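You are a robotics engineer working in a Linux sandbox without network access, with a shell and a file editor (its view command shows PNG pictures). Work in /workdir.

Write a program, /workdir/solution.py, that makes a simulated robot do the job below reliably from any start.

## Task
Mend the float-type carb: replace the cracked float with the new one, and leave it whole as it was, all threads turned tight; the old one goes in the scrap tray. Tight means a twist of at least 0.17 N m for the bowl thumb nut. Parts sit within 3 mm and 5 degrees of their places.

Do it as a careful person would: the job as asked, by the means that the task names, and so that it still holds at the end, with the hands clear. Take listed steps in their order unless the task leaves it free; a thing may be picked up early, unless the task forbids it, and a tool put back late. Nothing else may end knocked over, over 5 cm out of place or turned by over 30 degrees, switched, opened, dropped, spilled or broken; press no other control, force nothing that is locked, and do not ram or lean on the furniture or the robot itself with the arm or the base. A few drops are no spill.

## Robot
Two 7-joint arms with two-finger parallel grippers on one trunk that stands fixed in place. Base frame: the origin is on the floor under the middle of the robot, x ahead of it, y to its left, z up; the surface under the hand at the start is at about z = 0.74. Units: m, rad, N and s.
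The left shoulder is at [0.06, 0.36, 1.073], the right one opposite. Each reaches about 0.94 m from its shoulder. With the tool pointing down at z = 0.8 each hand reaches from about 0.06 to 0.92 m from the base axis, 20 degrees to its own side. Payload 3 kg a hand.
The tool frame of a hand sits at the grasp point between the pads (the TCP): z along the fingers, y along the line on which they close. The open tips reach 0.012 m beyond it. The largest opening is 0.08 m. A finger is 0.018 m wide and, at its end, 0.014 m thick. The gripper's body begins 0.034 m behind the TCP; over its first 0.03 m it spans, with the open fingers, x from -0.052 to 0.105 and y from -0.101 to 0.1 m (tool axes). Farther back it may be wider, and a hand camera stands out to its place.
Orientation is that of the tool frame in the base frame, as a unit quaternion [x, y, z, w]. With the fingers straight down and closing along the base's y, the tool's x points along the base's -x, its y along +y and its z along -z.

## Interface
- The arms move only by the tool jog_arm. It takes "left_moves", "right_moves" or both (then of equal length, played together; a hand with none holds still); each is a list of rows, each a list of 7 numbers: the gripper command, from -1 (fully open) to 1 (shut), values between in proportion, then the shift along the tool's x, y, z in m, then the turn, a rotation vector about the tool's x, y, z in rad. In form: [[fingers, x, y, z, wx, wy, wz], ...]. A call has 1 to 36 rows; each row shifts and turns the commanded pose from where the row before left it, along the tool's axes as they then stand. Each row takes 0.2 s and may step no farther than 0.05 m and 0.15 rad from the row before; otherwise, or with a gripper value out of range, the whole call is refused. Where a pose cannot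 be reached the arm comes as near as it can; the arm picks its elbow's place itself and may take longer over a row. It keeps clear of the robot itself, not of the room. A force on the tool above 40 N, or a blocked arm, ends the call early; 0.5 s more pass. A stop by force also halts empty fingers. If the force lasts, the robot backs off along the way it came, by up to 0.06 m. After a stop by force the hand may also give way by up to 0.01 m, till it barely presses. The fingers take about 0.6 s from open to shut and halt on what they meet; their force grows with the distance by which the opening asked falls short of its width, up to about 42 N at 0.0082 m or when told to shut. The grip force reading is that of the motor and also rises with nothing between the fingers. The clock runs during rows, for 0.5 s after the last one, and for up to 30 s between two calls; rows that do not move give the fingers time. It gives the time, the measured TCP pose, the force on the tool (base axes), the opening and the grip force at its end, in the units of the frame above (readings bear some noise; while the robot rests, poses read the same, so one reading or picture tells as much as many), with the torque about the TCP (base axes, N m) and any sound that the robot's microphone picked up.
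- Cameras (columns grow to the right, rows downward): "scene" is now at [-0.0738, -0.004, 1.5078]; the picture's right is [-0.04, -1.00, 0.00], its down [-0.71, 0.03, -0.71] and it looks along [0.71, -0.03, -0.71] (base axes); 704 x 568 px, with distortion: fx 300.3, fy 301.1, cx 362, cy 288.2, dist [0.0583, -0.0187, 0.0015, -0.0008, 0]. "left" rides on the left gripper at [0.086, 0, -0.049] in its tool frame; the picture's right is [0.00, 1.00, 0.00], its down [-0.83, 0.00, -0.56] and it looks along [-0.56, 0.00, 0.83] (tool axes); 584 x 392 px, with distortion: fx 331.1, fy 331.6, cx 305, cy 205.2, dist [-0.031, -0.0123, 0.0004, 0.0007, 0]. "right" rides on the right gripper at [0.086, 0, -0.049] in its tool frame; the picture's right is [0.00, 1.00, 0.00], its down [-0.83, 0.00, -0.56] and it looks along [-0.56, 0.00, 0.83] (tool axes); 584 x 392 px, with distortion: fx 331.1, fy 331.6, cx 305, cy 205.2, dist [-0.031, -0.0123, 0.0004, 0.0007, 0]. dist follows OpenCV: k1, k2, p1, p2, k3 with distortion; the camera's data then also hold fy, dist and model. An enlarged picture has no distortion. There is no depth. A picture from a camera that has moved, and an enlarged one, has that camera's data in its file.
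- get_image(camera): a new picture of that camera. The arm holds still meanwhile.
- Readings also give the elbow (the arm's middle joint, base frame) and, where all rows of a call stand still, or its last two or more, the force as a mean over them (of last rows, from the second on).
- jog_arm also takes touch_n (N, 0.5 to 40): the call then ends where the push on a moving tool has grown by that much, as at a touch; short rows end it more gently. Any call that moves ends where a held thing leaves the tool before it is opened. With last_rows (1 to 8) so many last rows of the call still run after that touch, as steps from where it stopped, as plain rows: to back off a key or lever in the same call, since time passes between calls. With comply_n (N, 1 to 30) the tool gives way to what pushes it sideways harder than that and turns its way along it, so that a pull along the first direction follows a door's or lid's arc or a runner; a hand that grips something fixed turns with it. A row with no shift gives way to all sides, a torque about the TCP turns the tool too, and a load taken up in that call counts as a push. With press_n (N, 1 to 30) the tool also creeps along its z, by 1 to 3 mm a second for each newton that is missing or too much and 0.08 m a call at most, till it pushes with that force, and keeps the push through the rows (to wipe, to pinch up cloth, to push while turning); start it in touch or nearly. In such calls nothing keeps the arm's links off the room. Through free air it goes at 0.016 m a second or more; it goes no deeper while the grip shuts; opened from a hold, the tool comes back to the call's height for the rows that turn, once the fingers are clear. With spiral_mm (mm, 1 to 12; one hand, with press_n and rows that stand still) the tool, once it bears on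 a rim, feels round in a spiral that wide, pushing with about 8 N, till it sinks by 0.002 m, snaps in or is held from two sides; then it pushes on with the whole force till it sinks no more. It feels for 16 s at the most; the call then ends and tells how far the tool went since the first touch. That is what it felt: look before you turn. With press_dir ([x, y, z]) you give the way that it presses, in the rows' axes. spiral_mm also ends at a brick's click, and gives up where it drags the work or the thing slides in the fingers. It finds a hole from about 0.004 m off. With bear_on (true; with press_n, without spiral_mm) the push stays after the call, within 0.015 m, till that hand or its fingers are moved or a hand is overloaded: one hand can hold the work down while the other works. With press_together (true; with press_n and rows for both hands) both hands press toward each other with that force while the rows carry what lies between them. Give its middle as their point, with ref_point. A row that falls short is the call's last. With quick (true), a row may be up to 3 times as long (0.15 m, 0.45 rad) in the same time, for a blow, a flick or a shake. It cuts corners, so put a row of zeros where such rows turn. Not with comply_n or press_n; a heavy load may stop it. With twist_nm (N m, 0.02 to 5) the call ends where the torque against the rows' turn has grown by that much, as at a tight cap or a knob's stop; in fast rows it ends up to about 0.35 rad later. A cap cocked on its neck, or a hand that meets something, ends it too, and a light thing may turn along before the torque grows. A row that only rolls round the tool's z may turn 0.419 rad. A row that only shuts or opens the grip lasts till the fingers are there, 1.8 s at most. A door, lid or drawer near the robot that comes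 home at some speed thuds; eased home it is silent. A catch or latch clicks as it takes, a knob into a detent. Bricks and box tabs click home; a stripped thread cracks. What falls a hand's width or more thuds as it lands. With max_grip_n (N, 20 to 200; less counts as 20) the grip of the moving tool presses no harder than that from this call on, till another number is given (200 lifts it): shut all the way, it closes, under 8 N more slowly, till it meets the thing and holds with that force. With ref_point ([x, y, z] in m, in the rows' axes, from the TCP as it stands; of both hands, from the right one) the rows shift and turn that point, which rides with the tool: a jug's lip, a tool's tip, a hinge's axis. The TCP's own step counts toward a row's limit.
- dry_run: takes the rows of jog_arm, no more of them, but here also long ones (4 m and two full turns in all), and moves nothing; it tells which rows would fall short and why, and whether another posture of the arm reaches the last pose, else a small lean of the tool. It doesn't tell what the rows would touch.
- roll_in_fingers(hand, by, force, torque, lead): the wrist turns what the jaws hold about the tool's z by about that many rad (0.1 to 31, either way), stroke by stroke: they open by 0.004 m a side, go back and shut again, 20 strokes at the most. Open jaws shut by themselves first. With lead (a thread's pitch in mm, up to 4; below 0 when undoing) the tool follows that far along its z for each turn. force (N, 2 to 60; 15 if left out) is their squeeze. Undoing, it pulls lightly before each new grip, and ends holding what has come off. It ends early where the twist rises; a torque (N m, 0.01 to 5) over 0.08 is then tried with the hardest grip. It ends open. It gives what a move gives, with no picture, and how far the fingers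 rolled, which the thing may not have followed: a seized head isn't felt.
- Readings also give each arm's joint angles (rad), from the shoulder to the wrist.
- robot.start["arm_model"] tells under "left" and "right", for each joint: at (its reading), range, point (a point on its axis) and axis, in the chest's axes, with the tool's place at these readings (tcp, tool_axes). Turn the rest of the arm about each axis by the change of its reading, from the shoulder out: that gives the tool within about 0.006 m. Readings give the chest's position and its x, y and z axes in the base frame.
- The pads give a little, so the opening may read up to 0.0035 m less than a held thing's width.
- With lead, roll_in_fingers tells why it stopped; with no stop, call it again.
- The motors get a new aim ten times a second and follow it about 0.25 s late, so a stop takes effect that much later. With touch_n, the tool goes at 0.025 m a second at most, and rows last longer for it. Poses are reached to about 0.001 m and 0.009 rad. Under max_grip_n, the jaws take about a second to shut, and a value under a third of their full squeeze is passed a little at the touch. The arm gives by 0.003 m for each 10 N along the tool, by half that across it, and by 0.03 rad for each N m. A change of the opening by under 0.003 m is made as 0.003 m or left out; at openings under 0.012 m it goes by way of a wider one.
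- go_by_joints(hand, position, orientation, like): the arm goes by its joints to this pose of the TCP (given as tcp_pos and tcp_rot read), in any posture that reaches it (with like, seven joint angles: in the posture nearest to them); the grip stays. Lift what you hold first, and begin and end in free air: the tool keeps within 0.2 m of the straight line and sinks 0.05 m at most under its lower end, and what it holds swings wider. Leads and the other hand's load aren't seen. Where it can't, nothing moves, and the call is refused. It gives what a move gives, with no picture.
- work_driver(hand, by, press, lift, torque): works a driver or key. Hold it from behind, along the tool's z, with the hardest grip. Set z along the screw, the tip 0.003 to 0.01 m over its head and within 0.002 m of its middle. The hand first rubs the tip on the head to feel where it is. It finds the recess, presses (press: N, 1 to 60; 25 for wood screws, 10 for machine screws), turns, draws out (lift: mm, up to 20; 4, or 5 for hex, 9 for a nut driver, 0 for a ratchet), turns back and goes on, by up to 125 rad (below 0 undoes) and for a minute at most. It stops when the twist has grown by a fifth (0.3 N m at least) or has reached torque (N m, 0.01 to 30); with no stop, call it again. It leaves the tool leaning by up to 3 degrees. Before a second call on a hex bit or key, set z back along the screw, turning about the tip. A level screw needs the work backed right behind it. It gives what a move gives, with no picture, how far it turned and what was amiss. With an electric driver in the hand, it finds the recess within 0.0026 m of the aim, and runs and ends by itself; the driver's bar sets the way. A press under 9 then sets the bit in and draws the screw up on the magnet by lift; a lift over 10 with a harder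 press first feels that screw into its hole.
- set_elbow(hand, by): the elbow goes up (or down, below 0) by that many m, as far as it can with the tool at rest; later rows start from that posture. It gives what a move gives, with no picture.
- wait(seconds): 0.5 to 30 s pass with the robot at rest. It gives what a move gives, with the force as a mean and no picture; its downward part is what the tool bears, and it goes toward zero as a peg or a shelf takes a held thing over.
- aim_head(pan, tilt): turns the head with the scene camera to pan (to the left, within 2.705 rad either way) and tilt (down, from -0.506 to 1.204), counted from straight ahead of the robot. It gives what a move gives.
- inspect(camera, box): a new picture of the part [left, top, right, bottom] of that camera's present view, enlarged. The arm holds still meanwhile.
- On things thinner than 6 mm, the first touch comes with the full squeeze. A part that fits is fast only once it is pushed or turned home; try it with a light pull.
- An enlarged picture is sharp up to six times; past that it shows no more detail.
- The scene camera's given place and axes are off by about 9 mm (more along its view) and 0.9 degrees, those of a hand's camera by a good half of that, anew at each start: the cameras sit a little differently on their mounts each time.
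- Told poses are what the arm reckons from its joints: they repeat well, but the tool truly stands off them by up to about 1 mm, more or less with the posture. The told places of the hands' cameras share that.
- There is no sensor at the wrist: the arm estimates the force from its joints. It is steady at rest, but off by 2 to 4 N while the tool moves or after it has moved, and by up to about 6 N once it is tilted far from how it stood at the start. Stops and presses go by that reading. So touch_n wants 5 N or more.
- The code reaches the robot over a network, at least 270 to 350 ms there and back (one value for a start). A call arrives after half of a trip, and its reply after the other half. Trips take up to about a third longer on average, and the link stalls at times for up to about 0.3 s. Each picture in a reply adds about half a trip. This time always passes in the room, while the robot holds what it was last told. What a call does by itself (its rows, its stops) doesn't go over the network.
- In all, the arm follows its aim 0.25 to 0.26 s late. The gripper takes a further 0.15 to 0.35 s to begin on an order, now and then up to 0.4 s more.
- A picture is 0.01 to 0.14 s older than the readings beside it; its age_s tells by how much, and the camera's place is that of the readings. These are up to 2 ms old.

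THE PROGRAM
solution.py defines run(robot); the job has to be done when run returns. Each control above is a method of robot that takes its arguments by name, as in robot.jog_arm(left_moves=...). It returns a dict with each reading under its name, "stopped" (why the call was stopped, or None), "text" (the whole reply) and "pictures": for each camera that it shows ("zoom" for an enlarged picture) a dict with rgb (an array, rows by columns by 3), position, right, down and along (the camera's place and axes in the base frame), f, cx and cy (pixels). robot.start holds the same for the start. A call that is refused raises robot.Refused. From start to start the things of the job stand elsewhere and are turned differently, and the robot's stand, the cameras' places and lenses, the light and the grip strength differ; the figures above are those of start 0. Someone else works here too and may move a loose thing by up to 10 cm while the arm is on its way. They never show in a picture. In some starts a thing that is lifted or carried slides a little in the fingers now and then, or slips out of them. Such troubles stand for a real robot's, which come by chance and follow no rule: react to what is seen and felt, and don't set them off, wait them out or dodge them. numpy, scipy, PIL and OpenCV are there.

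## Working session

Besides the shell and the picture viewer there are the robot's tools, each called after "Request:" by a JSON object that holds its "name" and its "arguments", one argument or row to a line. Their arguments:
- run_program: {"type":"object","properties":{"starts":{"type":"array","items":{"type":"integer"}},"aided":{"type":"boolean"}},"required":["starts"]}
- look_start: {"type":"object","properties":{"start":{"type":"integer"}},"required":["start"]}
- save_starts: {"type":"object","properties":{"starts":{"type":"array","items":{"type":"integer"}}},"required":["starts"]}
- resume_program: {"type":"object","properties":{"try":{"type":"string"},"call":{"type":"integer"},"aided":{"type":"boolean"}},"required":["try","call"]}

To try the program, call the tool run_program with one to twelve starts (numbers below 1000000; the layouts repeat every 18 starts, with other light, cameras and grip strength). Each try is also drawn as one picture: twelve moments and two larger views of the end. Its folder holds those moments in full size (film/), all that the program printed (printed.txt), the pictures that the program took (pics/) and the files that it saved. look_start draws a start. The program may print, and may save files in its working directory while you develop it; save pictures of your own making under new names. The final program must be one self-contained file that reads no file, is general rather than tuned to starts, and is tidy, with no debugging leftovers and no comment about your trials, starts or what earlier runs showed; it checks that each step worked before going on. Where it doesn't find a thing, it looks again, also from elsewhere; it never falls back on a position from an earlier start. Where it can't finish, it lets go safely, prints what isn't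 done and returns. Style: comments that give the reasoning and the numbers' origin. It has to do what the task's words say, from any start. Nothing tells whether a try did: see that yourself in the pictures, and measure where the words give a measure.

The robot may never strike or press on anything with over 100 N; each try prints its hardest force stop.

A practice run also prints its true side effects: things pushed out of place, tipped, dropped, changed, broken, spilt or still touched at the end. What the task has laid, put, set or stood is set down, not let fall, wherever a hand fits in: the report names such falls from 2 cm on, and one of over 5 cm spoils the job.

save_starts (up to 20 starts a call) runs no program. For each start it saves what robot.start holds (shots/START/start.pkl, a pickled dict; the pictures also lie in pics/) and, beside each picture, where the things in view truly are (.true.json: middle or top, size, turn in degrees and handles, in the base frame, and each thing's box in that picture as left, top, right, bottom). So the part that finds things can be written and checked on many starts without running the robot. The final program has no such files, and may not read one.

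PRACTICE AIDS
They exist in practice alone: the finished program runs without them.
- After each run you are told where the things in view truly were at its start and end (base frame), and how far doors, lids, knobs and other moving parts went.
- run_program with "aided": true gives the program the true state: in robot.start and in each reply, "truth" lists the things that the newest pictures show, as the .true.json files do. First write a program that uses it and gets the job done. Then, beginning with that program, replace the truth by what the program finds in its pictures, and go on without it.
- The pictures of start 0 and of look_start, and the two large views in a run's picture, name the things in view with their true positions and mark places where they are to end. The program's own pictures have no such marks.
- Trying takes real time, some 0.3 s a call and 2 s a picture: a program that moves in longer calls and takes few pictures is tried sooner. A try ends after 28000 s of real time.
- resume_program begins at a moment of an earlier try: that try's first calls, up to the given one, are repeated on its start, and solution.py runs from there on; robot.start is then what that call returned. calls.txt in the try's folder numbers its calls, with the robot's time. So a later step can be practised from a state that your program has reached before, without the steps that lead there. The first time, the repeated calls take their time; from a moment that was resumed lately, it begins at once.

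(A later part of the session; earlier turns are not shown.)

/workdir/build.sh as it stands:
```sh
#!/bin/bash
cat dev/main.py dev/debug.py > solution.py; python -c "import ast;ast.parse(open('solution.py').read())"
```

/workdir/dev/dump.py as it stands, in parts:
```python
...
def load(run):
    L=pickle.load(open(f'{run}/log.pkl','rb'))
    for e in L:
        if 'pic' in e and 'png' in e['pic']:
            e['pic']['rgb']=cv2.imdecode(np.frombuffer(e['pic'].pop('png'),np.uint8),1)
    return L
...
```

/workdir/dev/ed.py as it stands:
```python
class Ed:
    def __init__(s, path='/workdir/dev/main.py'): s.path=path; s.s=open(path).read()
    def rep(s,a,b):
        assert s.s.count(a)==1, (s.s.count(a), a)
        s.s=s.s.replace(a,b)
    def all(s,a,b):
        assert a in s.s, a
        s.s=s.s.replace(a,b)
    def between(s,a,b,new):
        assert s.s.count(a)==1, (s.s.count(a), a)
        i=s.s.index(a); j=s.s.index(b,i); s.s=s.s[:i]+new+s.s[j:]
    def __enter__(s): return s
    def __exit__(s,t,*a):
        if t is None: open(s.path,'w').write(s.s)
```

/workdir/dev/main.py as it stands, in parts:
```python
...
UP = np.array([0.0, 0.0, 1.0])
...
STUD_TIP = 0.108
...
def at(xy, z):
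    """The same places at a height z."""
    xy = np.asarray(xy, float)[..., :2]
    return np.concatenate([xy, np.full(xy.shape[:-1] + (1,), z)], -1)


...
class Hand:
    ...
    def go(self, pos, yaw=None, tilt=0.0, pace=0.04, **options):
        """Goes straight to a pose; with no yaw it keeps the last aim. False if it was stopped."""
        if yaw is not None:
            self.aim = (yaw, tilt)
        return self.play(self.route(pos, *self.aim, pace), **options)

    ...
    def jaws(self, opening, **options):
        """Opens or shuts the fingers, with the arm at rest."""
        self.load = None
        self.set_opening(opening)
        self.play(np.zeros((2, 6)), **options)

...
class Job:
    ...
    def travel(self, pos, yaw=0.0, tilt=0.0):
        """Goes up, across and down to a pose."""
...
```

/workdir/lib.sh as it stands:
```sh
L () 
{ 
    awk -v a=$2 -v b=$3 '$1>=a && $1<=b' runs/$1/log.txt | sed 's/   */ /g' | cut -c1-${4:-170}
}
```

Request:
{"name": "run_program", "arguments": {
  "starts": [131,132,133,134,135,136,137,138,139,140,141,142]
}}

```text
start 131: the program ran to its end; ended at 636 s after 318 calls; force stops 0; side effects: none; picture: runs/038_start131/film.png
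truly, at the start (base frame, m): new float middle [0.74, 0.115, 0.749], turned -72.0 degrees; float bowl middle [0.67, -0.1, 0.817], turned -90.0 degrees; fiber washer middle [0.67, -0.1, 0.838], turned -90.0 degrees; bowl thumb nut middle [0.67, -0.1, 0.847], turned -90.0 degrees; scrap tray top [0.709, -0.216, 0.744], turned -76.0 degrees; push rod middle [0.773, 0.171, 0.801], turned -90.0 degrees; push rod middle [0.774, 0.221, 0.801], turned -90.0 degrees; head nut middle [0.59, 0.23, 0.748], turned -90.0 degrees; rocker arm middle [0.685, 0.195, 0.746], turned -90.0 degrees; soccer ball middle [0.883, 0.188, 0.842], turned -85.0 degrees; rocker arm middle [0.685, 0.25, 0.746], turned -90.0 degrees; head nut middle [0.59, 0.28, 0.748], turned -90.0 degrees; push rod stand middle [0.775, 0.195, 0.758], turned -90.0 degrees; rocker nut middle [0.65, 0.315, 0.749], turned -90.0 degrees; blue valve spring middle [0.71, 0.315, 0.752], turned -90.0 degrees; head nut middle [0.59, 0.33, 0.748], turned -90.0 degrees
truly, at the end (base frame, m): new float middle [0.67, -0.1, 0.811], turned -90.0 degrees; float bowl middle [0.669, -0.1, 0.817], turned -90.0 degrees; fiber washer middle [0.67, -0.1, 0.838], turned -90.0 degrees; bowl thumb nut middle [0.67, -0.1, 0.847], turned -40.0 degrees; cracked float middle [0.709, -0.214, 0.753], turned -33.0 degrees; scrap tray top [0.709, -0.216, 0.744], turned -76.0 degrees; head nut middle [0.59, 0.38, 0.748], turned -90.0 degrees; head nut middle [0.59, 0.33, 0.748], turned -90.0 degrees; rocker nut middle [0.65, 0.37, 0.749], turned -90.0 degrees; head nut middle [0.59, 0.28, 0.748], turned -90.0 degrees; rocker nut middle [0.65, 0.315, 0.749], turned -90.0 degrees; head nut middle [0.59, 0.23, 0.748], turned -90.0 degrees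; blue valve spring middle [0.71, 0.37, 0.752], turned -90.0 degrees
The new float is in, the thumb nut is tight and the cracked float lies in the scrap tray.

start 132: the program ran to its end; ended at 681 s after 349 calls; force stops 0; side effects: none; picture: runs/038_start132/film.png
truly, at the start (base frame, m): new float middle [0.608, 0.034, 0.749], turned 30.0 degrees; float bowl middle [0.72, 0.05, 0.817], turned -90.0 degrees; fiber washer middle [0.72, 0.05, 0.838], turned -90.0 degrees; bowl thumb nut middle [0.72, 0.05, 0.847], turned -90.0 degrees; scrap tray top [0.733, -0.093, 0.744], turned -123.0 degrees; head nut middle [0.64, 0.38, 0.748], turned -90.0 degrees; push rod middle [0.823, 0.321, 0.801], turned -90.0 degrees; rocker arm middle [0.735, 0.345, 0.746], turned -90.0 degrees; washer peg middle [0.79, 0.133, 0.754], turned -84.0 degrees; push rod middle [0.824, 0.371, 0.801], turned -90.0 degrees; head nut middle [0.64, 0.43, 0.748], turned -90.0 degrees; rocker arm middle [0.735, 0.4, 0.746], turned -90.0 degrees; push rod stand middle [0.825, 0.345, 0.758], turned -90.0 degrees; rocker nut middle [0.7, 0.465, 0.749], turned -90.0 degrees; head nut middle [0.64, 0.48, 0.748], turned -90.0 degrees; blue valve spring middle [0.76, 0.465, 0.752], turned -90.0 degrees
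truly, at the end (base frame, m): float bowl middle [0.72, 0.051, 0.817], turned -90.0 degrees; fiber washer middle [0.72, 0.05, 0.838], turned -90.0 degrees; bowl thumb nut middle [0.72, 0.05, 0.847], turned -42.0 degrees; cracked float middle [0.732, -0.091, 0.753], turned -99.0 degrees; scrap tray top [0.733, -0.093, 0.744], turned -123.0 degrees; head nut middle [0.64, 0.48, 0.748], turned -90.0 degrees; head nut middle [0.64, 0.43, 0.748], turned -90.0 degrees; head nut middle [0.64, 0.53, 0.748], turned -90.0 degrees; head nut middle [0.64, 0.38, 0.748], turned -90.0 degrees; rocker nut middle [0.7, 0.465, 0.749], turned -90.0 degrees; rocker nut middle [0.7, 0.52, 0.749], turned -90.0 degrees
The new float is in, the thumb nut is tight and the cracked float lies in the scrap tray.

start 133: the program ran to its end; ended at 779 s after 404 calls; force stops 0; side effects: none; picture: runs/038_start133/film.png
truly, at the start (base frame, m): new float middle [0.489, 0.056, 0.749], turned 130.0 degrees; float bowl middle [0.67, -0.05, 0.817], turned -90.0 degrees; fiber washer middle [0.67, -0.05, 0.838], turned -90.0 degrees; bowl thumb nut middle [0.67, -0.05, 0.847], turned -90.0 degrees; scrap tray top [0.628, -0.277, 0.744], turned -116.0 degrees; scrap tray middle [0.628, -0.277, 0.754], turned -116.0 degrees; push rod middle [0.773, 0.221, 0.801], turned -90.0 degrees; washer peg middle [0.691, 0.141, 0.754], turned -74.0 degrees; push rod middle [0.774, 0.271, 0.801], turned -90.0 degrees; head nut middle [0.59, 0.28, 0.748], turned -90.0 degrees; rocker arm middle [0.685, 0.245, 0.746], turned -90.0 degrees; push rod stand middle [0.775, 0.245, 0.758], turned -90.0 degrees; head nut middle [0.59, 0.33, 0.748], turned -90.0 degrees; rocker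 arm middle [0.685, 0.3, 0.746], turned -90.0 degrees; rocker nut middle [0.65, 0.365, 0.749], turned -90.0 degrees; head nut middle [0.59, 0.38, 0.748], turned -90.0 degrees
truly, at the end (base frame, m): new float middle [0.67, -0.05, 0.811], turned -90.0 degrees; float bowl middle [0.671, -0.05, 0.817], turned -87.0 degrees; fiber washer middle [0.67, -0.049, 0.838], turned -90.0 degrees; bowl thumb nut middle [0.67, -0.05, 0.847], turned -54.0 degrees; cracked float middle [0.626, -0.276, 0.753], turned -60.0 degrees; scrap tray top [0.628, -0.277, 0.744], turned -116.0 degrees; head nut middle [0.59, 0.43, 0.748], turned -90.0 degrees; head nut middle [0.59, 0.38, 0.748], turned -90.0 degrees; head nut middle [0.59, 0.33, 0.748], turned -90.0 degrees; rocker nut middle [0.65, 0.42, 0.749], turned -90.0 degrees; rocker nut middle [0.65, 0.365, 0.749], turned -90.0 degrees; head nut middle [0.59, 0.28, 0.748], turned -90.0 degrees; scrap tray middle [0.628, -0.277, 0.754], turned -116.0 degrees; blue valve spring middle [0.71, 0.42, 0.752], turned -90.0 degrees; blue valve spring middle [0.71, 0.365, 0.752], turned -90.0 degrees
The float bowl slipped out of the fingers.
The float bowl slipped out of the fingers.
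The new float is in, the thumb nut is tight and the cracked float lies in the scrap tray.

start 134: the program ran to its end; ended at 675 s after 348 calls; force stops 0; side effects: none; picture: runs/038_start134/film.png
truly, at the start (base frame, m): new float middle [0.681, 0.205, 0.749], turned -74.0 degrees; float bowl middle [0.67, 0.0, 0.817], turned -90.0 degrees; fiber washer middle [0.67, 0.0, 0.838], turned -90.0 degrees; bowl thumb nut middle [0.67, 0.0, 0.847], turned -90.0 degrees; scrap tray top [0.671, -0.195, 0.744], turned -96.0 degrees; head nut middle [0.59, 0.33, 0.748], turned -90.0 degrees; scrap tray middle [0.671, -0.195, 0.754], turned -96.0 degrees; washer peg middle [0.669, 0.091, 0.754], turned -103.0 degrees; push rod middle [0.773, 0.271, 0.801], turned -90.0 degrees; head nut middle [0.59, 0.38, 0.748], turned -90.0 degrees; rocker arm middle [0.685, 0.295, 0.746], turned -90.0 degrees; push rod middle [0.774, 0.321, 0.801], turned -90.0 degrees; rocker arm middle [0.685, 0.35, 0.746], turned -90.0 degrees; head nut middle [0.59, 0.43, 0.748], turned -90.0 degrees; rocker nut middle [0.65, 0.415, 0.749], turned -90.0 degrees; push rod stand middle [0.775, 0.295, 0.758], turned -90.0 degrees
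truly, at the end (base frame, m): new float middle [0.67, 0.001, 0.811], turned -91.0 degrees; float bowl middle [0.67, 0.0, 0.817], turned -90.0 degrees; fiber washer middle [0.67, 0.0, 0.838], turned -90.0 degrees; bowl thumb nut middle [0.67, 0.0, 0.847], turned -48.0 degrees; cracked float middle [0.669, -0.193, 0.753], turned -142.0 degrees; scrap tray top [0.671, -0.195, 0.744], turned -96.0 degrees; head nut middle [0.59, 0.48, 0.748], turned -90.0 degrees; head nut middle [0.59, 0.43, 0.748], turned -90.0 degrees; head nut middle [0.59, 0.38, 0.748], turned -90.0 degrees; head nut middle [0.59, 0.33, 0.748], turned -90.0 degrees; rocker nut middle [0.65, 0.47, 0.749], turned -90.0 degrees; rocker nut middle [0.65, 0.415, 0.749], turned -90.0 degrees; blue valve spring middle [0.71, 0.47, 0.752], turned -90.0 degrees; blue valve spring middle [0.71, 0.415, 0.752], turned -90.0 degrees; rocker arm middle [0.685, 0.35, 0.746], turned -90.0 degrees
The new float is in, the thumb nut is tight and the cracked float lies in the scrap tray.

start 135: the program ran to its end; ended at 696 s after 348 calls; force stops 0; side effects: none; picture: runs/038_start135/film.png
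truly, at the start (base frame, m): new float middle [0.665, 0.086, 0.749], turned -70.0 degrees; float bowl middle [0.77, 0.0, 0.817], turned -90.0 degrees; fiber washer middle [0.77, 0.0, 0.838], turned -90.0 degrees; bowl thumb nut middle [0.77, 0.0, 0.847], turned -90.0 degrees; scrap tray top [0.699, -0.177, 0.744], turned -119.0 degrees; scrap tray middle [0.699, -0.177, 0.754], turned -119.0 degrees; head nut middle [0.69, 0.33, 0.748], turned -90.0 degrees; push rod middle [0.873, 0.271, 0.801], turned -90.0 degrees; washer peg middle [0.754, 0.186, 0.754], turned -127.0 degrees; push rod middle [0.874, 0.32, 0.801], turned -90.0 degrees; head nut middle [0.69, 0.38, 0.748], turned -90.0 degrees; rocker arm middle [0.785, 0.295, 0.746], turned -90.0 degrees; rocker arm middle [0.785, 0.35, 0.746], turned -90.0 degrees; head nut middle [0.69, 0.43, 0.748], turned -90.0 degrees; rocker nut middle [0.75, 0.415, 0.749], turned -90.0 degrees; push rod stand middle [0.875, 0.295, 0.758], turned -90.0 degrees
truly, at the end (base frame, m): float bowl middle [0.771, 0.0, 0.817], turned -94.0 degrees; fiber washer middle [0.77, 0.0, 0.838], turned -90.0 degrees; bowl thumb nut middle [0.77, 0.0, 0.847], turned -7.0 degrees; cracked float middle [0.697, -0.174, 0.753], turned -66.0 degrees; scrap tray top [0.699, -0.177, 0.744], turned -119.0 degrees; head nut middle [0.69, 0.48, 0.748], turned -90.0 degrees; head nut middle [0.69, 0.43, 0.748], turned -90.0 degrees; head nut middle [0.69, 0.38, 0.748], turned -90.0 degrees
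The thumb nut slipped out of the fingers.
The new float is in, the thumb nut is tight and the cracked float lies in the scrap tray.

start 136: the program ran to its end; ended at 593 s after 297 calls; force stops 0; side effects: none; picture: runs/038_start136/film.png
truly, at the start (base frame, m): new float middle [0.549, 0.151, 0.749], turned 35.0 degrees; float bowl middle [0.67, 0.05, 0.817], turned -90.0 degrees; fiber washer middle [0.67, 0.05, 0.838], turned -90.0 degrees; bowl thumb nut middle [0.67, 0.05, 0.847], turned -90.0 degrees; scrap tray top [0.604, -0.067, 0.744], turned -104.0 degrees; scrap tray middle [0.604, -0.067, 0.754], turned -104.0 degrees; washer peg middle [0.656, 0.148, 0.754], turned -58.0 degrees; carburetor leaflet middle [0.891, -0.057, 0.873], turned -87.0 degrees; head nut middle [0.59, 0.38, 0.748], turned -90.0 degrees; green bench tray middle [0.76, -0.515, 0.751], turned -90.0 degrees
truly, at the end (base frame, m): new float middle [0.67, 0.05, 0.811], turned -90.0 degrees; float bowl middle [0.67, 0.05, 0.817], turned -89.0 degrees; fiber washer middle [0.67, 0.05, 0.838], turned -90.0 degrees; bowl thumb nut middle [0.67, 0.05, 0.847], turned -35.0 degrees; cracked float middle [0.603, -0.063, 0.753], turned -147.0 degrees; scrap tray top [0.604, -0.067, 0.744], turned -104.0 degrees; head nut middle [0.59, 0.48, 0.748], turned -90.0 degrees; head nut middle [0.59, 0.43, 0.748], turned -90.0 degrees; head nut middle [0.59, 0.53, 0.748], turned -90.0 degrees; head nut middle [0.59, 0.38, 0.748], turned -90.0 degrees; rocker nut middle [0.65, 0.465, 0.749], turned -90.0 degrees; rocker nut middle [0.65, 0.52, 0.749], turned -90.0 degrees; rocker arm middle [0.685, 0.4, 0.746], turned -90.0 degrees; blue valve spring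 middle [0.71, 0.465, 0.752], turned -90.0 degrees; blue valve spring middle [0.71, 0.52, 0.752], turned -90.0 degrees; rocker arm middle [0.685, 0.345, 0.746], turned -90.0 degrees
The new float is in, the thumb nut is tight and the cracked float lies in the scrap tray.

start 137: the program ran to its end; ended at 683 s after 337 calls; force stops 0; side effects: none; picture: runs/038_start137/film.png
truly, at the start (base frame, m): new float middle [0.612, 0.065, 0.749], turned -114.0 degrees; float bowl middle [0.72, 0.1, 0.817], turned -90.0 degrees; fiber washer middle [0.72, 0.1, 0.838], turned -90.0 degrees; bowl thumb nut middle [0.72, 0.1, 0.847], turned -90.0 degrees; scrap tray top [0.743, -0.102, 0.744], turned -120.0 degrees; washer peg middle [0.705, 0.2, 0.754], turned -59.0 degrees; head nut middle [0.64, 0.43, 0.748], turned -90.0 degrees; head nut middle [0.64, 0.48, 0.748], turned -90.0 degrees; scrap tray middle [0.743, -0.102, 0.754], turned -120.0 degrees; rocker arm middle [0.735, 0.395, 0.746], turned -90.0 degrees; push rod middle [0.823, 0.371, 0.801], turned -90.0 degrees; head nut middle [0.64, 0.53, 0.748], turned -90.0 degrees
truly, at the end (base frame, m): float bowl middle [0.721, 0.101, 0.817], turned -90.0 degrees; fiber washer middle [0.721, 0.099, 0.838], turned -90.0 degrees; bowl thumb nut middle [0.72, 0.1, 0.847], turned -67.0 degrees; cracked float middle [0.741, -0.1, 0.753], turned -110.0 degrees; scrap tray top [0.743, -0.102, 0.744], turned -120.0 degrees; head nut middle [0.64, 0.48, 0.748], turned -90.0 degrees; head nut middle [0.64, 0.43, 0.748], turned -90.0 degrees; head nut middle [0.64, 0.53, 0.748], turned -90.0 degrees; head nut middle [0.64, 0.58, 0.748], turned -90.0 degrees; rocker nut middle [0.7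, 0.515, 0.749], turned -90.0 degrees; rocker nut middle [0.7, 0.57, 0.749], turned -90.0 degrees
The new float is in, the thumb nut is tight and the cracked float lies in the scrap tray.

start 138: the program ran to its end; ended at 600 s after 295 calls; force stops 0; side effects: none; picture: runs/038_start138/film.png
truly, at the start (base frame, m): new float middle [0.603, 0.186, 0.749], turned 14.0 degrees; float bowl middle [0.67, 0.0, 0.817], turned -90.0 degrees; fiber washer middle [0.67, 0.0, 0.838], turned -90.0 degrees; bowl thumb nut middle [0.67, 0.0, 0.847], turned -90.0 degrees; scrap tray top [0.664, -0.238, 0.744], turned -76.0 degrees; scrap tray middle [0.664, -0.238, 0.754], turned -76.0 degrees; push rod middle [0.773, 0.271, 0.801], turned -90.0 degrees; head nut middle [0.59, 0.33, 0.748], turned -90.0 degrees; push rod middle [0.774, 0.321, 0.801], turned -90.0 degrees; head nut middle [0.59, 0.38, 0.748], turned -90.0 degrees; rocker arm middle [0.685, 0.295, 0.746], turned -90.0 degrees; rocker arm middle [0.685, 0.35, 0.746], turned -90.0 degrees; rocker nut middle [0.65, 0.415, 0.749], turned -90.0 degrees; head nut middle [0.59, 0.43, 0.748], turned -90.0 degrees; blue valve spring middle [0.71, 0.415, 0.752], turned -90.0 degrees; push rod stand middle [0.775, 0.295, 0.758], turned -90.0 degrees
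truly, at the end (base frame, m): new float middle [0.669, 0.0, 0.811], turned -90.0 degrees; float bowl middle [0.671, 0.0, 0.817], turned -90.0 degrees; fiber washer middle [0.671, 0.0, 0.838], turned -90.0 degrees; bowl thumb nut middle [0.67, 0.0, 0.847], turned -49.0 degrees; cracked float middle [0.66, -0.237, 0.753], turned -118.0 degrees; scrap tray top [0.664, -0.238, 0.744], turned -76.0 degrees; head nut middle [0.59, 0.48, 0.748], turned -90.0 degrees; head nut middle [0.59, 0.43, 0.748], turned -90.0 degrees; head nut middle [0.59, 0.38, 0.748], turned -90.0 degrees; head nut middle [0.59, 0.33, 0.748], turned -90.0 degrees; rocker nut middle [0.65, 0.47, 0.749], turned -90.0 degrees; rocker nut middle [0.65, 0.415, 0.749], turned -90.0 degrees; blue valve spring middle [0.71, 0.47, 0.752], turned -90.0 degrees; blue valve spring middle [0.71, 0.415, 0.752], turned -90.0 degrees; rocker arm middle [0.685, 0.35, 0.746], turned -90.0 degrees
The new float is in, the thumb nut is tight and the cracked float lies in the scrap tray.

start 139: the program ran to its end; ended at 654 s after 334 calls; force stops 0; side effects: none; picture: runs/038_start139/film.png
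truly, at the start (base frame, m): new float middle [0.643, 0.101, 0.749], turned 76.0 degrees; float bowl middle [0.72, 0.1, 0.817], turned -90.0 degrees; fiber washer middle [0.72, 0.1, 0.838], turned -90.0 degrees; bowl thumb nut middle [0.72, 0.1, 0.847], turned -90.0 degrees; scrap tray top [0.658, -0.036, 0.744], turned -65.0 degrees; washer peg middle [0.673, 0.265, 0.754], turned -54.0 degrees; head nut middle [0.64, 0.43, 0.748], turned -90.0 degrees; push rod middle [0.823, 0.371, 0.801], turned -90.0 degrees; rocker arm middle [0.735, 0.395, 0.746], turned -90.0 degrees; push rod middle [0.824, 0.421, 0.801], turned -90.0 degrees; head nut middle [0.64, 0.48, 0.748], turned -90.0 degrees; rocker arm middle [0.735, 0.45, 0.746], turned -90.0 degrees; push rod stand middle [0.825, 0.395, 0.758], turned -90.0 degrees; rocker nut middle [0.7, 0.515, 0.749], turned -90.0 degrees; head nut middle [0.64, 0.53, 0.748], turned -90.0 degrees; blue valve spring middle [0.76, 0.515, 0.752], turned -90.0 degrees
truly, at the end (base frame, m): float bowl middle [0.72, 0.099, 0.817], turned -90.0 degrees; fiber washer middle [0.719, 0.1, 0.838], turned -88.0 degrees; bowl thumb nut middle [0.72, 0.1, 0.847], turned -20.0 degrees; cracked float middle [0.658, -0.035, 0.753], turned -105.0 degrees; scrap tray top [0.658, -0.036, 0.744], turned -65.0 degrees; head nut middle [0.64, 0.48, 0.748], turned -90.0 degrees; head nut middle [0.64, 0.43, 0.748], turned -90.0 degrees; head nut middle [0.64, 0.53, 0.748], turned -90.0 degrees; head nut middle [0.64, 0.58, 0.748], turned -90.0 degrees; rocker nut middle [0.7, 0.515, 0.749], turned -90.0 degrees; rocker nut middle [0.7, 0.57, 0.749], turned -90.0 degrees
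The new float is in, the thumb nut is tight and the cracked float lies in the scrap tray.

start 140: the program ran to its end; ended at 680 s after 340 calls; force stops 0; side effects: none; picture: runs/038_start140/film.png
truly, at the start (base frame, m): new float middle [0.709, 0.176, 0.749], turned -85.0 degrees; float bowl middle [0.67, -0.05, 0.817], turned -90.0 degrees; fiber washer middle [0.67, -0.05, 0.838], turned -90.0 degrees; bowl thumb nut middle [0.67, -0.05, 0.847], turned -90.0 degrees; scrap tray top [0.619, -0.274, 0.744], turned -89.0 degrees; scrap tray middle [0.619, -0.274, 0.754], turned -89.0 degrees; head nut middle [0.59, 0.28, 0.748], turned -90.0 degrees; washer peg middle [0.692, 0.044, 0.754], turned -58.0 degrees; push rod middle [0.773, 0.221, 0.801], turned -90.0 degrees; rocker arm middle [0.685, 0.245, 0.746], turned -90.0 degrees; push rod middle [0.774, 0.271, 0.801], turned -90.0 degrees; head nut middle [0.59, 0.33, 0.748], turned -90.0 degrees; rocker arm middle [0.685, 0.3, 0.746], turned -90.0 degrees; push rod stand middle [0.775, 0.245, 0.758], turned -90.0 degrees; rocker nut middle [0.65, 0.365, 0.749], turned -90.0 degrees; head nut middle [0.59, 0.38, 0.748], turned -90.0 degrees
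truly, at the end (base frame, m): new float middle [0.669, -0.049, 0.811], turned -90.0 degrees; float bowl middle [0.67, -0.051, 0.817], turned -90.0 degrees; fiber washer middle [0.67, -0.05, 0.838], turned -90.0 degrees; bowl thumb nut middle [0.67, -0.05, 0.847], turned -54.0 degrees; cracked float middle [0.615, -0.273, 0.753], turned -44.0 degrees; scrap tray top [0.619, -0.274, 0.744], turned -89.0 degrees; head nut middle [0.59, 0.43, 0.748], turned -90.0 degrees; head nut middle [0.59, 0.38, 0.748], turned -90.0 degrees; head nut middle [0.59, 0.33, 0.748], turned -90.0 degrees; rocker nut middle [0.65, 0.42, 0.749], turned -90.0 degrees; rocker nut middle [0.65, 0.365, 0.749], turned -90.0 degrees; head nut middle [0.59, 0.28, 0.748], turned -90.0 degrees; scrap tray middle [0.619, -0.274, 0.754], turned -89.0 degrees; blue valve spring middle [0.71, 0.42, 0.752], turned -90.0 degrees; blue valve spring middle [0.71, 0.365, 0.752], turned -90.0 degrees
The new float is in, the thumb nut is tight and the cracked float lies in the scrap tray.

start 141: the program ran to its end; ended at 684 s after 361 calls; force stops 0; side effects: none; picture: runs/038_start141/film.png
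truly, at the start (base frame, m): new float middle [0.544, 0.015, 0.749], turned -25.0 degrees; float bowl middle [0.67, 0.0, 0.817], turned -90.0 degrees; fiber washer middle [0.67, 0.0, 0.838], turned -90.0 degrees; bowl thumb nut middle [0.67, 0.0, 0.847], turned -90.0 degrees; scrap tray top [0.705, -0.159, 0.744], turned -76.0 degrees; push rod middle [0.773, 0.271, 0.801], turned -90.0 degrees; push rod middle [0.774, 0.321, 0.801], turned -90.0 degrees; rocker arm middle [0.685, 0.295, 0.746], turned -90.0 degrees; head nut middle [0.59, 0.33, 0.748], turned -90.0 degrees; washer peg middle [0.741, 0.075, 0.754], turned -91.0 degrees; push rod stand middle [0.775, 0.295, 0.758], turned -90.0 degrees; rocker arm middle [0.685, 0.35, 0.746], turned -90.0 degrees; head nut middle [0.59, 0.38, 0.748], turned -90.0 degrees; rocker nut middle [0.65, 0.415, 0.749], turned -90.0 degrees; head nut middle [0.59, 0.43, 0.748], turned -90.0 degrees; blue valve spring middle [0.71, 0.415, 0.752], turned -90.0 degrees
truly, at the end (base frame, m): new float middle [0.67, 0.0, 0.811], turned -90.0 degrees; float bowl middle [0.67, 0.001, 0.817], turned -90.0 degrees; fiber washer middle [0.67, 0.0, 0.838], turned -90.0 degrees; bowl thumb nut middle [0.67, 0.0, 0.847], turned -24.0 degrees; cracked float middle [0.701, -0.159, 0.753], turned -33.0 degrees; scrap tray top [0.705, -0.159, 0.744], turned -76.0 degrees; head nut middle [0.59, 0.48, 0.748], turned -90.0 degrees; head nut middle [0.59, 0.43, 0.748], turned -90.0 degrees; head nut middle [0.59, 0.38, 0.748], turned -90.0 degrees; head nut middle [0.59, 0.33, 0.748], turned -90.0 degrees; rocker nut middle [0.65, 0.47, 0.749], turned -90.0 degrees; rocker nut middle [0.65, 0.415, 0.749], turned -90.0 degrees; blue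 valve spring middle [0.71, 0.47, 0.752], turned -90.0 degrees; blue valve spring middle [0.71, 0.415, 0.752], turned -90.0 degrees; rocker arm middle [0.685, 0.35, 0.746], turned -90.0 degrees
The thumb nut slipped out of the fingers.
The new float is in, the thumb nut is tight and the cracked float lies in the scrap tray.

start 142: the program ran to its end; ended at 298 s after 181 calls; force stops 0; side effects: cb nut on the floor; picture: runs/038_start142/film.png
truly, at the start (base frame, m): new float middle [0.57, 0.175, 0.749], turned 123.0 degrees; float bowl middle [0.72, 0.05, 0.817], turned -90.0 degrees; fiber washer middle [0.72, 0.05, 0.838], turned -90.0 degrees; bowl thumb nut middle [0.72, 0.05, 0.847], turned -90.0 degrees; scrap tray top [0.746, -0.14, 0.744], turned -102.0 degrees; head nut middle [0.64, 0.38, 0.748], turned -90.0 degrees; push rod middle [0.823, 0.321, 0.801], turned -90.0 degrees; head nut middle [0.64, 0.43, 0.748], turned -90.0 degrees; push rod middle [0.824, 0.371, 0.801], turned -90.0 degrees; scrap tray middle [0.746, -0.14, 0.754], turned -102.0 degrees; rocker arm middle [0.735, 0.345, 0.746], turned -90.0 degrees; rocker arm middle [0.735, 0.4, 0.746], turned -90.0 degrees; rocker nut middle [0.7, 0.465, 0.749], turned -90.0 degrees; head nut middle [0.64, 0.48, 0.748], turned -90.0 degrees; washer peg middle [0.781, 0.245, 0.754], turned -78.0 degrees; push rod stand middle [0.825, 0.345, 0.758], turned -90.0 degrees
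truly, at the end (base frame, m): new float middle [0.57, 0.175, 0.749], turned 123.0 degrees; float bowl middle [0.72, 0.05, 0.817], turned -90.0 degrees; fiber washer middle [0.72, 0.05, 0.839], turned -90.0 degrees; scrap tray top [0.746, -0.14, 0.744], turned -102.0 degrees; head nut middle [0.64, 0.48, 0.748], turned -90.0 degrees; head nut middle [0.64, 0.43, 0.748], turned -90.0 degrees; head nut middle [0.64, 0.53, 0.748], turned -90.0 degrees; head nut middle [0.64, 0.38, 0.748], turned -90.0 degrees; rocker nut middle [0.7, 0.465, 0.749], turned -90.0 degrees; rocker nut middle [0.7, 0.52, 0.749], turned -90.0 degrees
The thumb nut slipped out of the fingers.
Stopped: Stuck('the thumb nut was not found'). Not done: take the thumb nut off; take the washer off; take the bowl off; lay the cracked float in the scrap tray; fit the new float; put the bowl back; put the washer back; screw the thumb nut on tight
```

View /workdir/runs/038_start142/film.png

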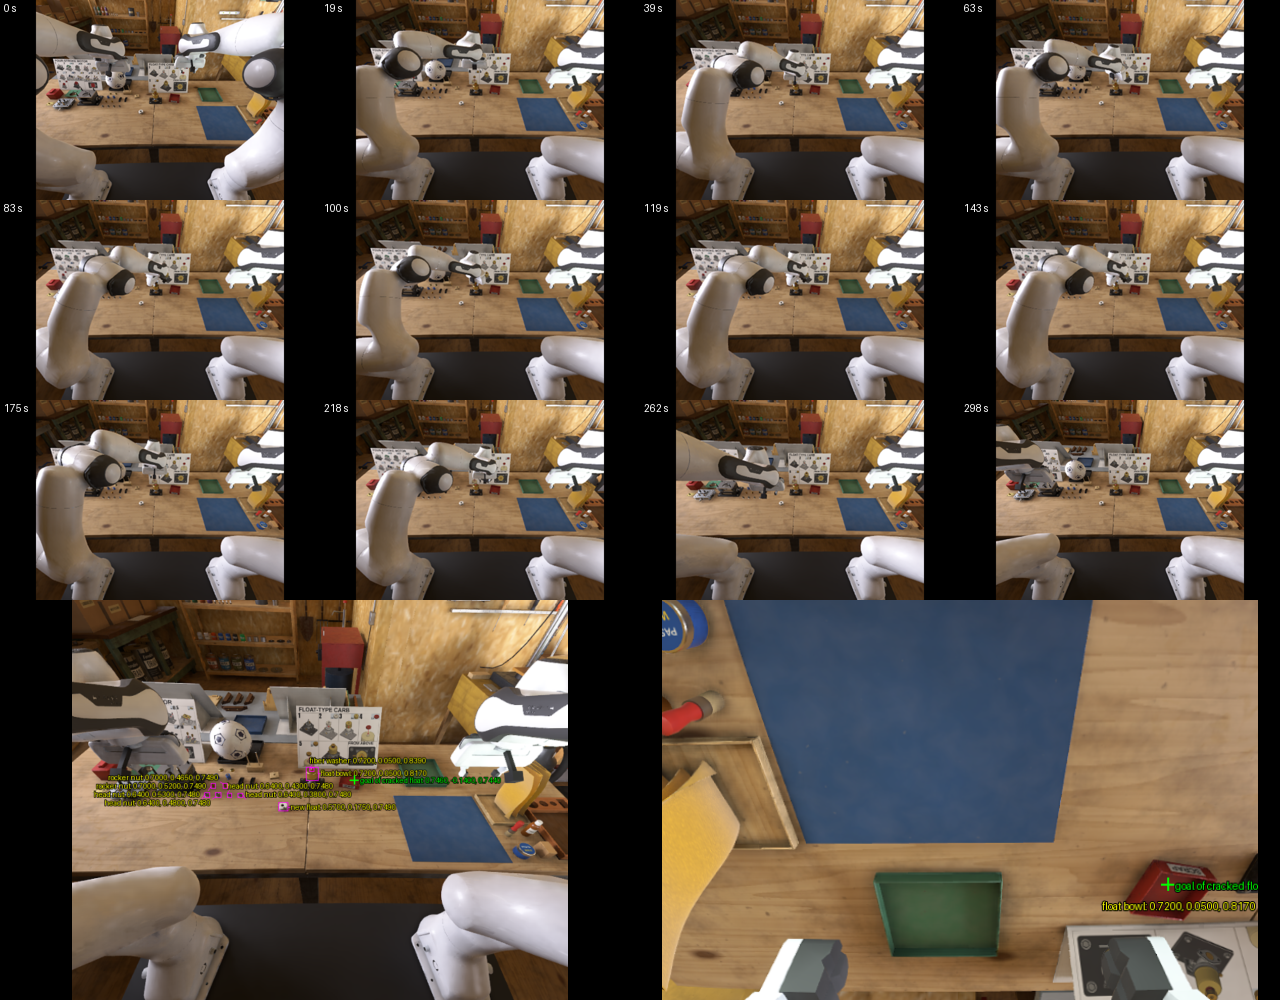

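```bash
cd /workdir; sed -n 70,115p runs/038_start142/calls.txt | cut -c1-260; ls runs/038_start142/pics | tr '\n' ' ' | cut -c1-1500; cat dev/nutang.py
```

```text
70 129.7 s jog_arm
71 130.7 s jog_arm
72 132.5 s jog_arm
73 136.0 s jog_arm
74 137.1 s jog_arm
75 138.7 s jog_arm
76 142.1 s jog_arm
77 143.2 s jog_arm
78 144.2 s jog_arm
79 146.3 s jog_arm
80 149.7 s jog_arm
81 150.7 s jog_arm
82 152.1 s jog_arm
83 155.5 s jog_arm
84 156.7 s jog_arm
85 157.7 s jog_arm
86 158.7 s jog_arm
87 159.6 s jog_arm
88 166.2 s jog_arm
89 166.5 s inspect
90 168.8 s jog_arm
91 169.1 s inspect
92 171.3 s jog_arm
93 171.6 s inspect
94 174.8 s jog_arm
95 175.1 s inspect
96 177.9 s jog_arm
97 178.2 s inspect
98 180.5 s jog_arm
99 180.8 s inspect
100 182.6 s jog_arm
101 182.9 s inspect
102 185.2 s jog_arm
103 185.5 s inspect
104 189.4 s jog_arm
105 189.7 s inspect
106 193.8 s jog_arm
107 194.1 s get_image
108 194.8 s inspect
109 195.7 s inspect
110 196.6 s inspect
111 197.5 s inspect
112 200.5 s jog_arm
113 200.8 s get_image
114 201.5 s inspect
115 202.4 s inspect
000_left.json 000_left.png 000_right.json 000_right.png 000_scene.json 000_scene.png 005_zoom.json 005_zoom.png 007_left.json 007_left.png 010_zoom.json 010_zoom.png 012_zoom.json 012_zoom.png 015_zoom.json 015_zoom.png 017_zoom.json 017_zoom.png 019_zoom.json 019_zoom.png 022_zoom.json 022_zoom.png 024_zoom.json 024_zoom.png 027_zoom.json 027_zoom.png 034_left.json 034_left.png 037_left.json 037_left.png 039_left.json 039_left.png 040_zoom.json 040_zoom.png 043_zoom.json 043_zoom.png 045_left.json 045_left.png 048_left.json 048_left.png 113_zoom.json 113_zoom.png 115_zoom.json 115_zoom.png 117_zoom.json 117_zoom.png 119_zoom.json 119_zoom.png 122_zoom.json 122_zoom.png 124_zoom.json 124_zoom.png 126_zoom.json 126_zoom.png 129_zoom.json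 129_zoom.png 131_zoom.json 131_zoom.png 133_left.json 133_left.png 134_zoom.json 134_zoom.png 135_zoom.json 135_zoom.png 137_zoom.json 137_zoom.png 138_zoom.json 138_zoom.png 140_left.json 140_left.png 141_zoom.json 141_zoom.png 142_zoom.json 142_zoom.png 143_zoom.json 143_zoom.png 144_zoom.json 144_zoom.png 147_zoom.json 147_zoom.png 149_zoom.json 149_zoom.png 151_left.json 151_left.png 152_zoom.json 152_zoom.png 153_zoom.json 153_zoom.png 154_zoom.json 154_zoom.png 155_zoom.json 155_zoom.png 158_zoom.json 158_zoom.png 160_zoom.json 160_zoom.png 162_left.json 162_left.png 163_zoom.json 163_zoom.png 164_zoom.json 164_zoom.png 165_zoom.json 165_zoom.png 166_zoom.json 166_zoom.png 169_zoom.json 169_zoom.png 171_zoom.json 171_zoom.png 173_left.js
import sys,glob,re,numpy as np
for pat in sys.argv[1:]:
  for r in sorted(glob.glob(f'/workdir/runs/{pat}*/log.txt')):
    L=open(r).read().split('\n')
    i=max(k for k,l in enumerate(L) if '> put_on thumb nut' in l)
    ny=[float(re.search(r'yaw([-0-9.]+) tilt',l).group(1)) for l in L[:i] if 'thumb nut' in l and 'TRUE' in l][-1]
    hy=[float(re.search(r' y([-0-9.]+) ax',l).group(1)) for l in L[:i] if ' . ' in l][-1]
    j=next(k for k,l in enumerate(L) if k>i and '> screw_on' in l)
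    ey=[float(re.search(r' y([-0-9.]+) ax',l).group(1)) for l in L[:j] if ' . ' in l][-1]
    e=ny+np.degrees(ey-hy)
    fs=[float(re.search(r'yaw([-0-9.]+) tilt',l).group(1)) for l in L[j:] if 'spot_on_stud thumb nut' in l]
    print(r.split('/')[-2],[round((f-e+180)%360-180) for f in fs],end='; ')
```

```bash
cd /workdir; python - <<'EOF'
import glob,re,numpy as np,pickle
for r in sorted(glob.glob('runs/*/log.txt')):
    L=open(r).read().split('\n')
    if any('SABOTAGE' in l for l in L): sab='(scen)'
    else: sab=''
    carb=None
    try: carb=pickle.load(open(r.replace('log.txt','views.pkl'),'rb')).get('carb')
    except Exception: pass
    for i,l in enumerate(L):
        m=re.search(r'DROP (.*) between \[(.*)\] \[(.*)\]',l)
        if not m: continue
        name=m.group(1); a=np.array(m.group(2).split(),float); b=np.array(m.group(3).split(),float)
        if 'washer' in name: continue
        t=next((x for x in L[i:] if name in x and 'TRUE' in x),'')
        mt=re.search(r'TRUE \[(.*?)\] z\[(.*?)\] yaw\S+ tilt(\d+)',t)
        if carb is None: continue
        rel=lambda p: (np.array(p[:2])-carb[:2]).round(2)
        if mt:
            p=np.array(mt.group(1).split(','),float)
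            ab=(b-a)[:2]; s=np.clip((p-a[:2])@ab/(ab@ab+1e-9),0,1); d=np.linalg.norm(a[:2]+s*ab-p)
            print(r.split('/')[1],sab,name[:9],rel(a),round(a[2]-.74,2),'->',rel(b),round(b[2]-.74,2),'lies',rel(p),'tilt',mt.group(3),'off path %.3f'%d)
        else: print(r.split('/')[1],sab,name[:9],rel(a),round(a[2]-.74,2),'->',rel(b),round(b[2]-.74,2),'LOST?')
EOF
```

```text
022_start11  thumb nut [-0. -0.] 0.16 -> [-0.12 -0.  ] 0.16 lies [-0.07  0.06] tilt 0 off path 0.058
022_start15  thumb nut [-0. -0.] 0.16 -> [-0.07 -0.  ] 0.16 lies [-0.07 -0.02] tilt 90 off path 0.021
022_start16  thumb nut [-0.13 -0.03] 0.16 -> [-0.09 -0.02] 0.16 lies [-0.1  -0.02] tilt 0 off path 0.001
022_start21  thumb nut [-0.15 -0.03] 0.01 -> [-0.15 -0.03] 0.16 lies [-0.15 -0.07] tilt 180 off path 0.039
026_start2 (scen) float bow [-0.23 -0.18] 0.04 -> [-0.23 -0.18] 0.13 lies [-0.23 -0.18] tilt 0 off path 0.001
026_start2 (scen) thumb nut [-0.19 -0.1 ] 0.16 -> [-0.16 -0.08] 0.16 lies [-0.17 -0.08] tilt 0 off path 0.002
027_start4 (scen) float bow [-0.17  0.11] 0.16 -> [-0.17  0.11] 0.12 lies [-0.17  0.11] tilt 180 off path 0.000
029_start105  cracked f [-0. -0.] 0.16 -> [ 0.01 -0.16] 0.18 lies [ 0.01 -0.16] tilt 0 off path 0.005
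029_start105  float bow [-0.13  0.11] 0.03 -> [-0.13  0.11] 0.16 lies [-0.14  0.1 ] tilt 0 off path 0.011
029_start106  float bow [-0.11  0.08] 0.16 -> [-0.01  0.01] 0.16 lies [-0.24  0.08] tilt 5 off path 0.129
029_start106  float bow [-0.15  0.07] 0.03 -> [-0.15  0.07] 0.16 lies [-0.16  0.  ] tilt 0 off path 0.070
029_start108  new float [ 0.08 -0.02] 0.16 -> [ 0.06 -0.01] 0.16 lies [ 0.06 -0.01] tilt 9 off path 0.001
030_start2  float bow [-0.13 -0.11] 0.03 -> [-0.13 -0.11] 0.16 lies [-0.13 -0.11] tilt 0 off path 0.007
030_start2  float bow [-0.13 -0.11] 0.03 -> [-0.13 -0.11] 0.16 LOST?
030_start7 (scen) thumb nut [ 0. -0.] 0.16 -> [-0.14 -0.  ] 0.16 lies [-0.14  0.  ] tilt 0 off path 0.000
030_start7 (scen) float bow [-0.16 -0.11] 0.03 -> [-0.16 -0.11] 0.15 lies [-0.15 -0.1 ] tilt 90 off path 0.014
034_start115  thumb nut [-0.13 -0.03] 0.16 -> [-0.11 -0.03] 0.16 lies [-0.12 -0.03] tilt 0 off path 0.001
034_start119  cracked f [-0.14 -0.11] 0.16 -> [-0.15 -0.11] 0.08 lies [-0.15 -0.11] tilt 0 off path 0.002
034_start119  cracked f [-0.15 -0.11] 0.16 -> [-0.  -0.2] 0.18 lies [-0.01 -0.2 ] tilt 0 off path 0.006
034_start122  thumb nut [0. 0.] 0.16 -> [-0.11 -0.  ] 0.16 lies [-0.07 -0.03] tilt 180 off path 0.029
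034_start122  float bow [-0.14  0.07] 0.03 -> [-0.14  0.07] 0.16 lies [-0.14  0.06] tilt 0 off path 0.015
035_start130  thumb nut [-0. -0.] 0.16 -> [-0.  0.] 0.16 lies [0.02 0.17] tilt 90 off path 0.167
037_start7 (scen) thumb nut [-0. -0.] 0.16 -> [-0.09  0.  ] 0.16 lies [-0.08  0.  ] tilt 0 off path 0.002
037_start7 (scen) new float [-0.19  0.06] 0.16 -> [-0.19  0.06] 0.11 lies [-0.13  0.08] tilt 8 off path 0.061
```

```bash
cd /workdir; python - <<'EOF'
import glob,re,numpy as np
grip={'thumb nut':.0135,'fibre washer':.0133,'float bowl':.03,'cracked float':.02,'new float':.02}
out={}
for r in sorted(glob.glob('runs/029*/log.txt')+glob.glob('runs/03[45]*/log.txt')):
    L=open(r).read().split('\n')
    for i,l in enumerate(L):
        m=re.search(r'> set_down (thumb nut|fibre washer|float bowl|cracked float|new float) \[(.*?)\] (\S+) ?(\S*)',l)
        if not m or m.group(4) not in ('','0'): continue
        z0=float(m.group(2).split()[2])
        for x in L[i+1:i+14]:
            if "'touch_n': 6" in x and 'STOP' in x:
                z=float(re.search(r'\} \[(.*?)\]',x).group(1).split()[2]); out.setdefault(m.group(1),[]).append(round((z-z0-grip[m.group(1)])*1e3,1)); break
for k,v in out.items(): print(k,sorted(v))
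EOF
. ./lib.sh; n=$(grep -m1 DROP runs/035_start130/log.txt | awk '{print $1}'); L 035_start130 $((n-5)) $n 200
```

```text
thumb nut [-1.0, -0.9, -0.9, -0.8, -0.7, -0.7, -0.6, -0.6, -0.5, -0.5, -0.5, -0.5, -0.4, -0.4, -0.3, -0.3, -0.3, -0.2, -0.2, -0.2, -0.1, -0.0, 0.3, 0.3, 0.3, 0.3, 0.3, 0.9]
fibre washer [-1.5, -1.5, -1.5, -1.4, -1.4, -1.4, -1.3, -1.3, -1.3, -1.3, -1.1, -1.0, -1.0, -1.0, -0.9, -0.9, -0.8, -0.8, -0.8, -0.8, -0.8, -0.8, -0.6, -0.6, -0.6, -0.5, -0.4, -0.4, -0.2, -0.2]
float bowl [-0.8, -0.7, -0.6, -0.3, -0.2, -0.2, -0.2, -0.1, -0.1, 0.0, 0.0, 0.1, 0.1, 0.1, 0.1, 0.2, 0.2, 0.2, 0.3, 0.3, 0.3, 0.4, 0.4, 0.5, 0.5, 0.5, 0.5, 0.5, 0.6, 1.0, 7.0]
cracked float [-0.8, -0.6, -0.5, -0.5, -0.4, -0.4, -0.3, -0.3, -0.2, -0.1, -0.1, 0.0, 0.0, -0.0, -0.0, 0.1, 0.1, 0.1, 0.2, 0.2, 0.2, 0.2, 0.3, 0.3, 0.3, 0.3, 0.3, 0.4, 0.4, 0.7, 0.7, 0.7, 1.2]
new float [-0.5, -0.3, -0.2, -0.1, 0.0, 0.2, 0.3, 2.1]
 82 150.2 . r 2 [ 0.6704 -0.0008 0.8592] y-1.01 ax-0.005,-0.002 F [-1.8, 1.0, 0.8] Tz 0.0 w 0.0236 j 0.5 0.7 0.0 
 83 153.7 . r 13 [ 0.6699 -0.0007 0.8605] y-2.48 ax-0.004,-0.001 F [-4.1, 1.8, -0.8] Tz 0.12 w 0.0236 j -0.1 1.0 0.9 
 84 155.0 . r 2 [ 0.6711 -0.0011 0.8644] y-2.48 ax-0.002,-0.001 F [-0.1, 0.8, -1.0] Tz 0.08 w 0.0236 j -0.1 1.0 0.9 
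 84 155.0 < comes_away = True [0.0s]
 84 155.0 < unscrew = True 
 85 156.0 . r 1 {'touch_n': 15} [0.67 0.0004 0.8677] y-2.48 ax-0.003,-0.003 F [-0.8, 0.0, -0.1] Tz 0.08 w 0.0236 j -0.1 1.0 0.9 
 85 156.0 < take_off = True 
 85 156.0 > park thumb nut
 86 157.1 . r 1 [ 0.6695 -0.0002 0.8996] y-2.48 ax-0.003,-0.003 F [1.1, -0.1, 0.8] Tz -0.01 w 0.0247 j -0.1 0.9 0.9 
 87 157.9 . r 27 [0.6684 0.0004 0.9004] y-2.51 ax-0.002,-0.001 F [0.4, 0.4, 1.2] Tz -0.02 w 0.0 j -0.1 0.9 0.9 STOP in row 1 (right hand): the held thing left the tool; the commanded pose is now the
 87 157.9 | heard: thud
 87 157.9 DROP thumb nut between [ 0.6695 -0.0002 0.8996] [0.6684 0.0004 0.9004]
 87 157.9 > find thumb nut
```

```bash
cd /workdir/dev; python - <<'EOF'
from ed import Ed
with Ed() as e:
    e.rep('''TRAY_SIDE, TRAY_RIM, TRAY_FLOOR = 0.098, 0.028, 0.004
''','''# A part that falls onto the carb bounces off it and may roll off the bench. So it goes straight out and in, low over
# the stud, and the hand climbs and turns only over the open bench.
OVER_STUD = STUD_TIP + 0.015  # leaves room for a part that has slid down in the fingers
IN_FRONT = np.array([-0.1, 0.0, 0.0])  # past the plate's edge by the radius of the widest part, and as much again

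TRAY_SIDE, TRAY_RIM, TRAY_FLOOR = 0.098, 0.028, 0.004
''')
    e.rep('''        if not hand.go(at(self.carb, self.table + STUD_TIP + part.grip + 0.006), touch_n=15):
            hand.jaws(part.opening)
            return False
        return True
''','''        clear = self.carb + (OVER_STUD + part.grip) * UP
        if not hand.go(clear, touch_n=15):
            hand.jaws(part.opening)
            return False
        hand.go(clear + IN_FRONT)
        return True
''')
    e.rep('''        self.travel(origin + (STUD_TIP + 0.015) * UP, yaw)
''','''        self.travel(origin + OVER_STUD * UP + IN_FRONT, yaw)
        hand.go(origin + OVER_STUD * UP)
''')
    e.rep('''            hand.go(at(hand.pos, origin[2] + STUD_TIP + 0.008), touch_n=15)
''','''            hand.go(at(hand.pos, origin[2] + OVER_STUD), touch_n=15)
''')
EOF
cd ..; awk 'length>120' dev/main.py; ./build.sh
```

```text
(no output)
```

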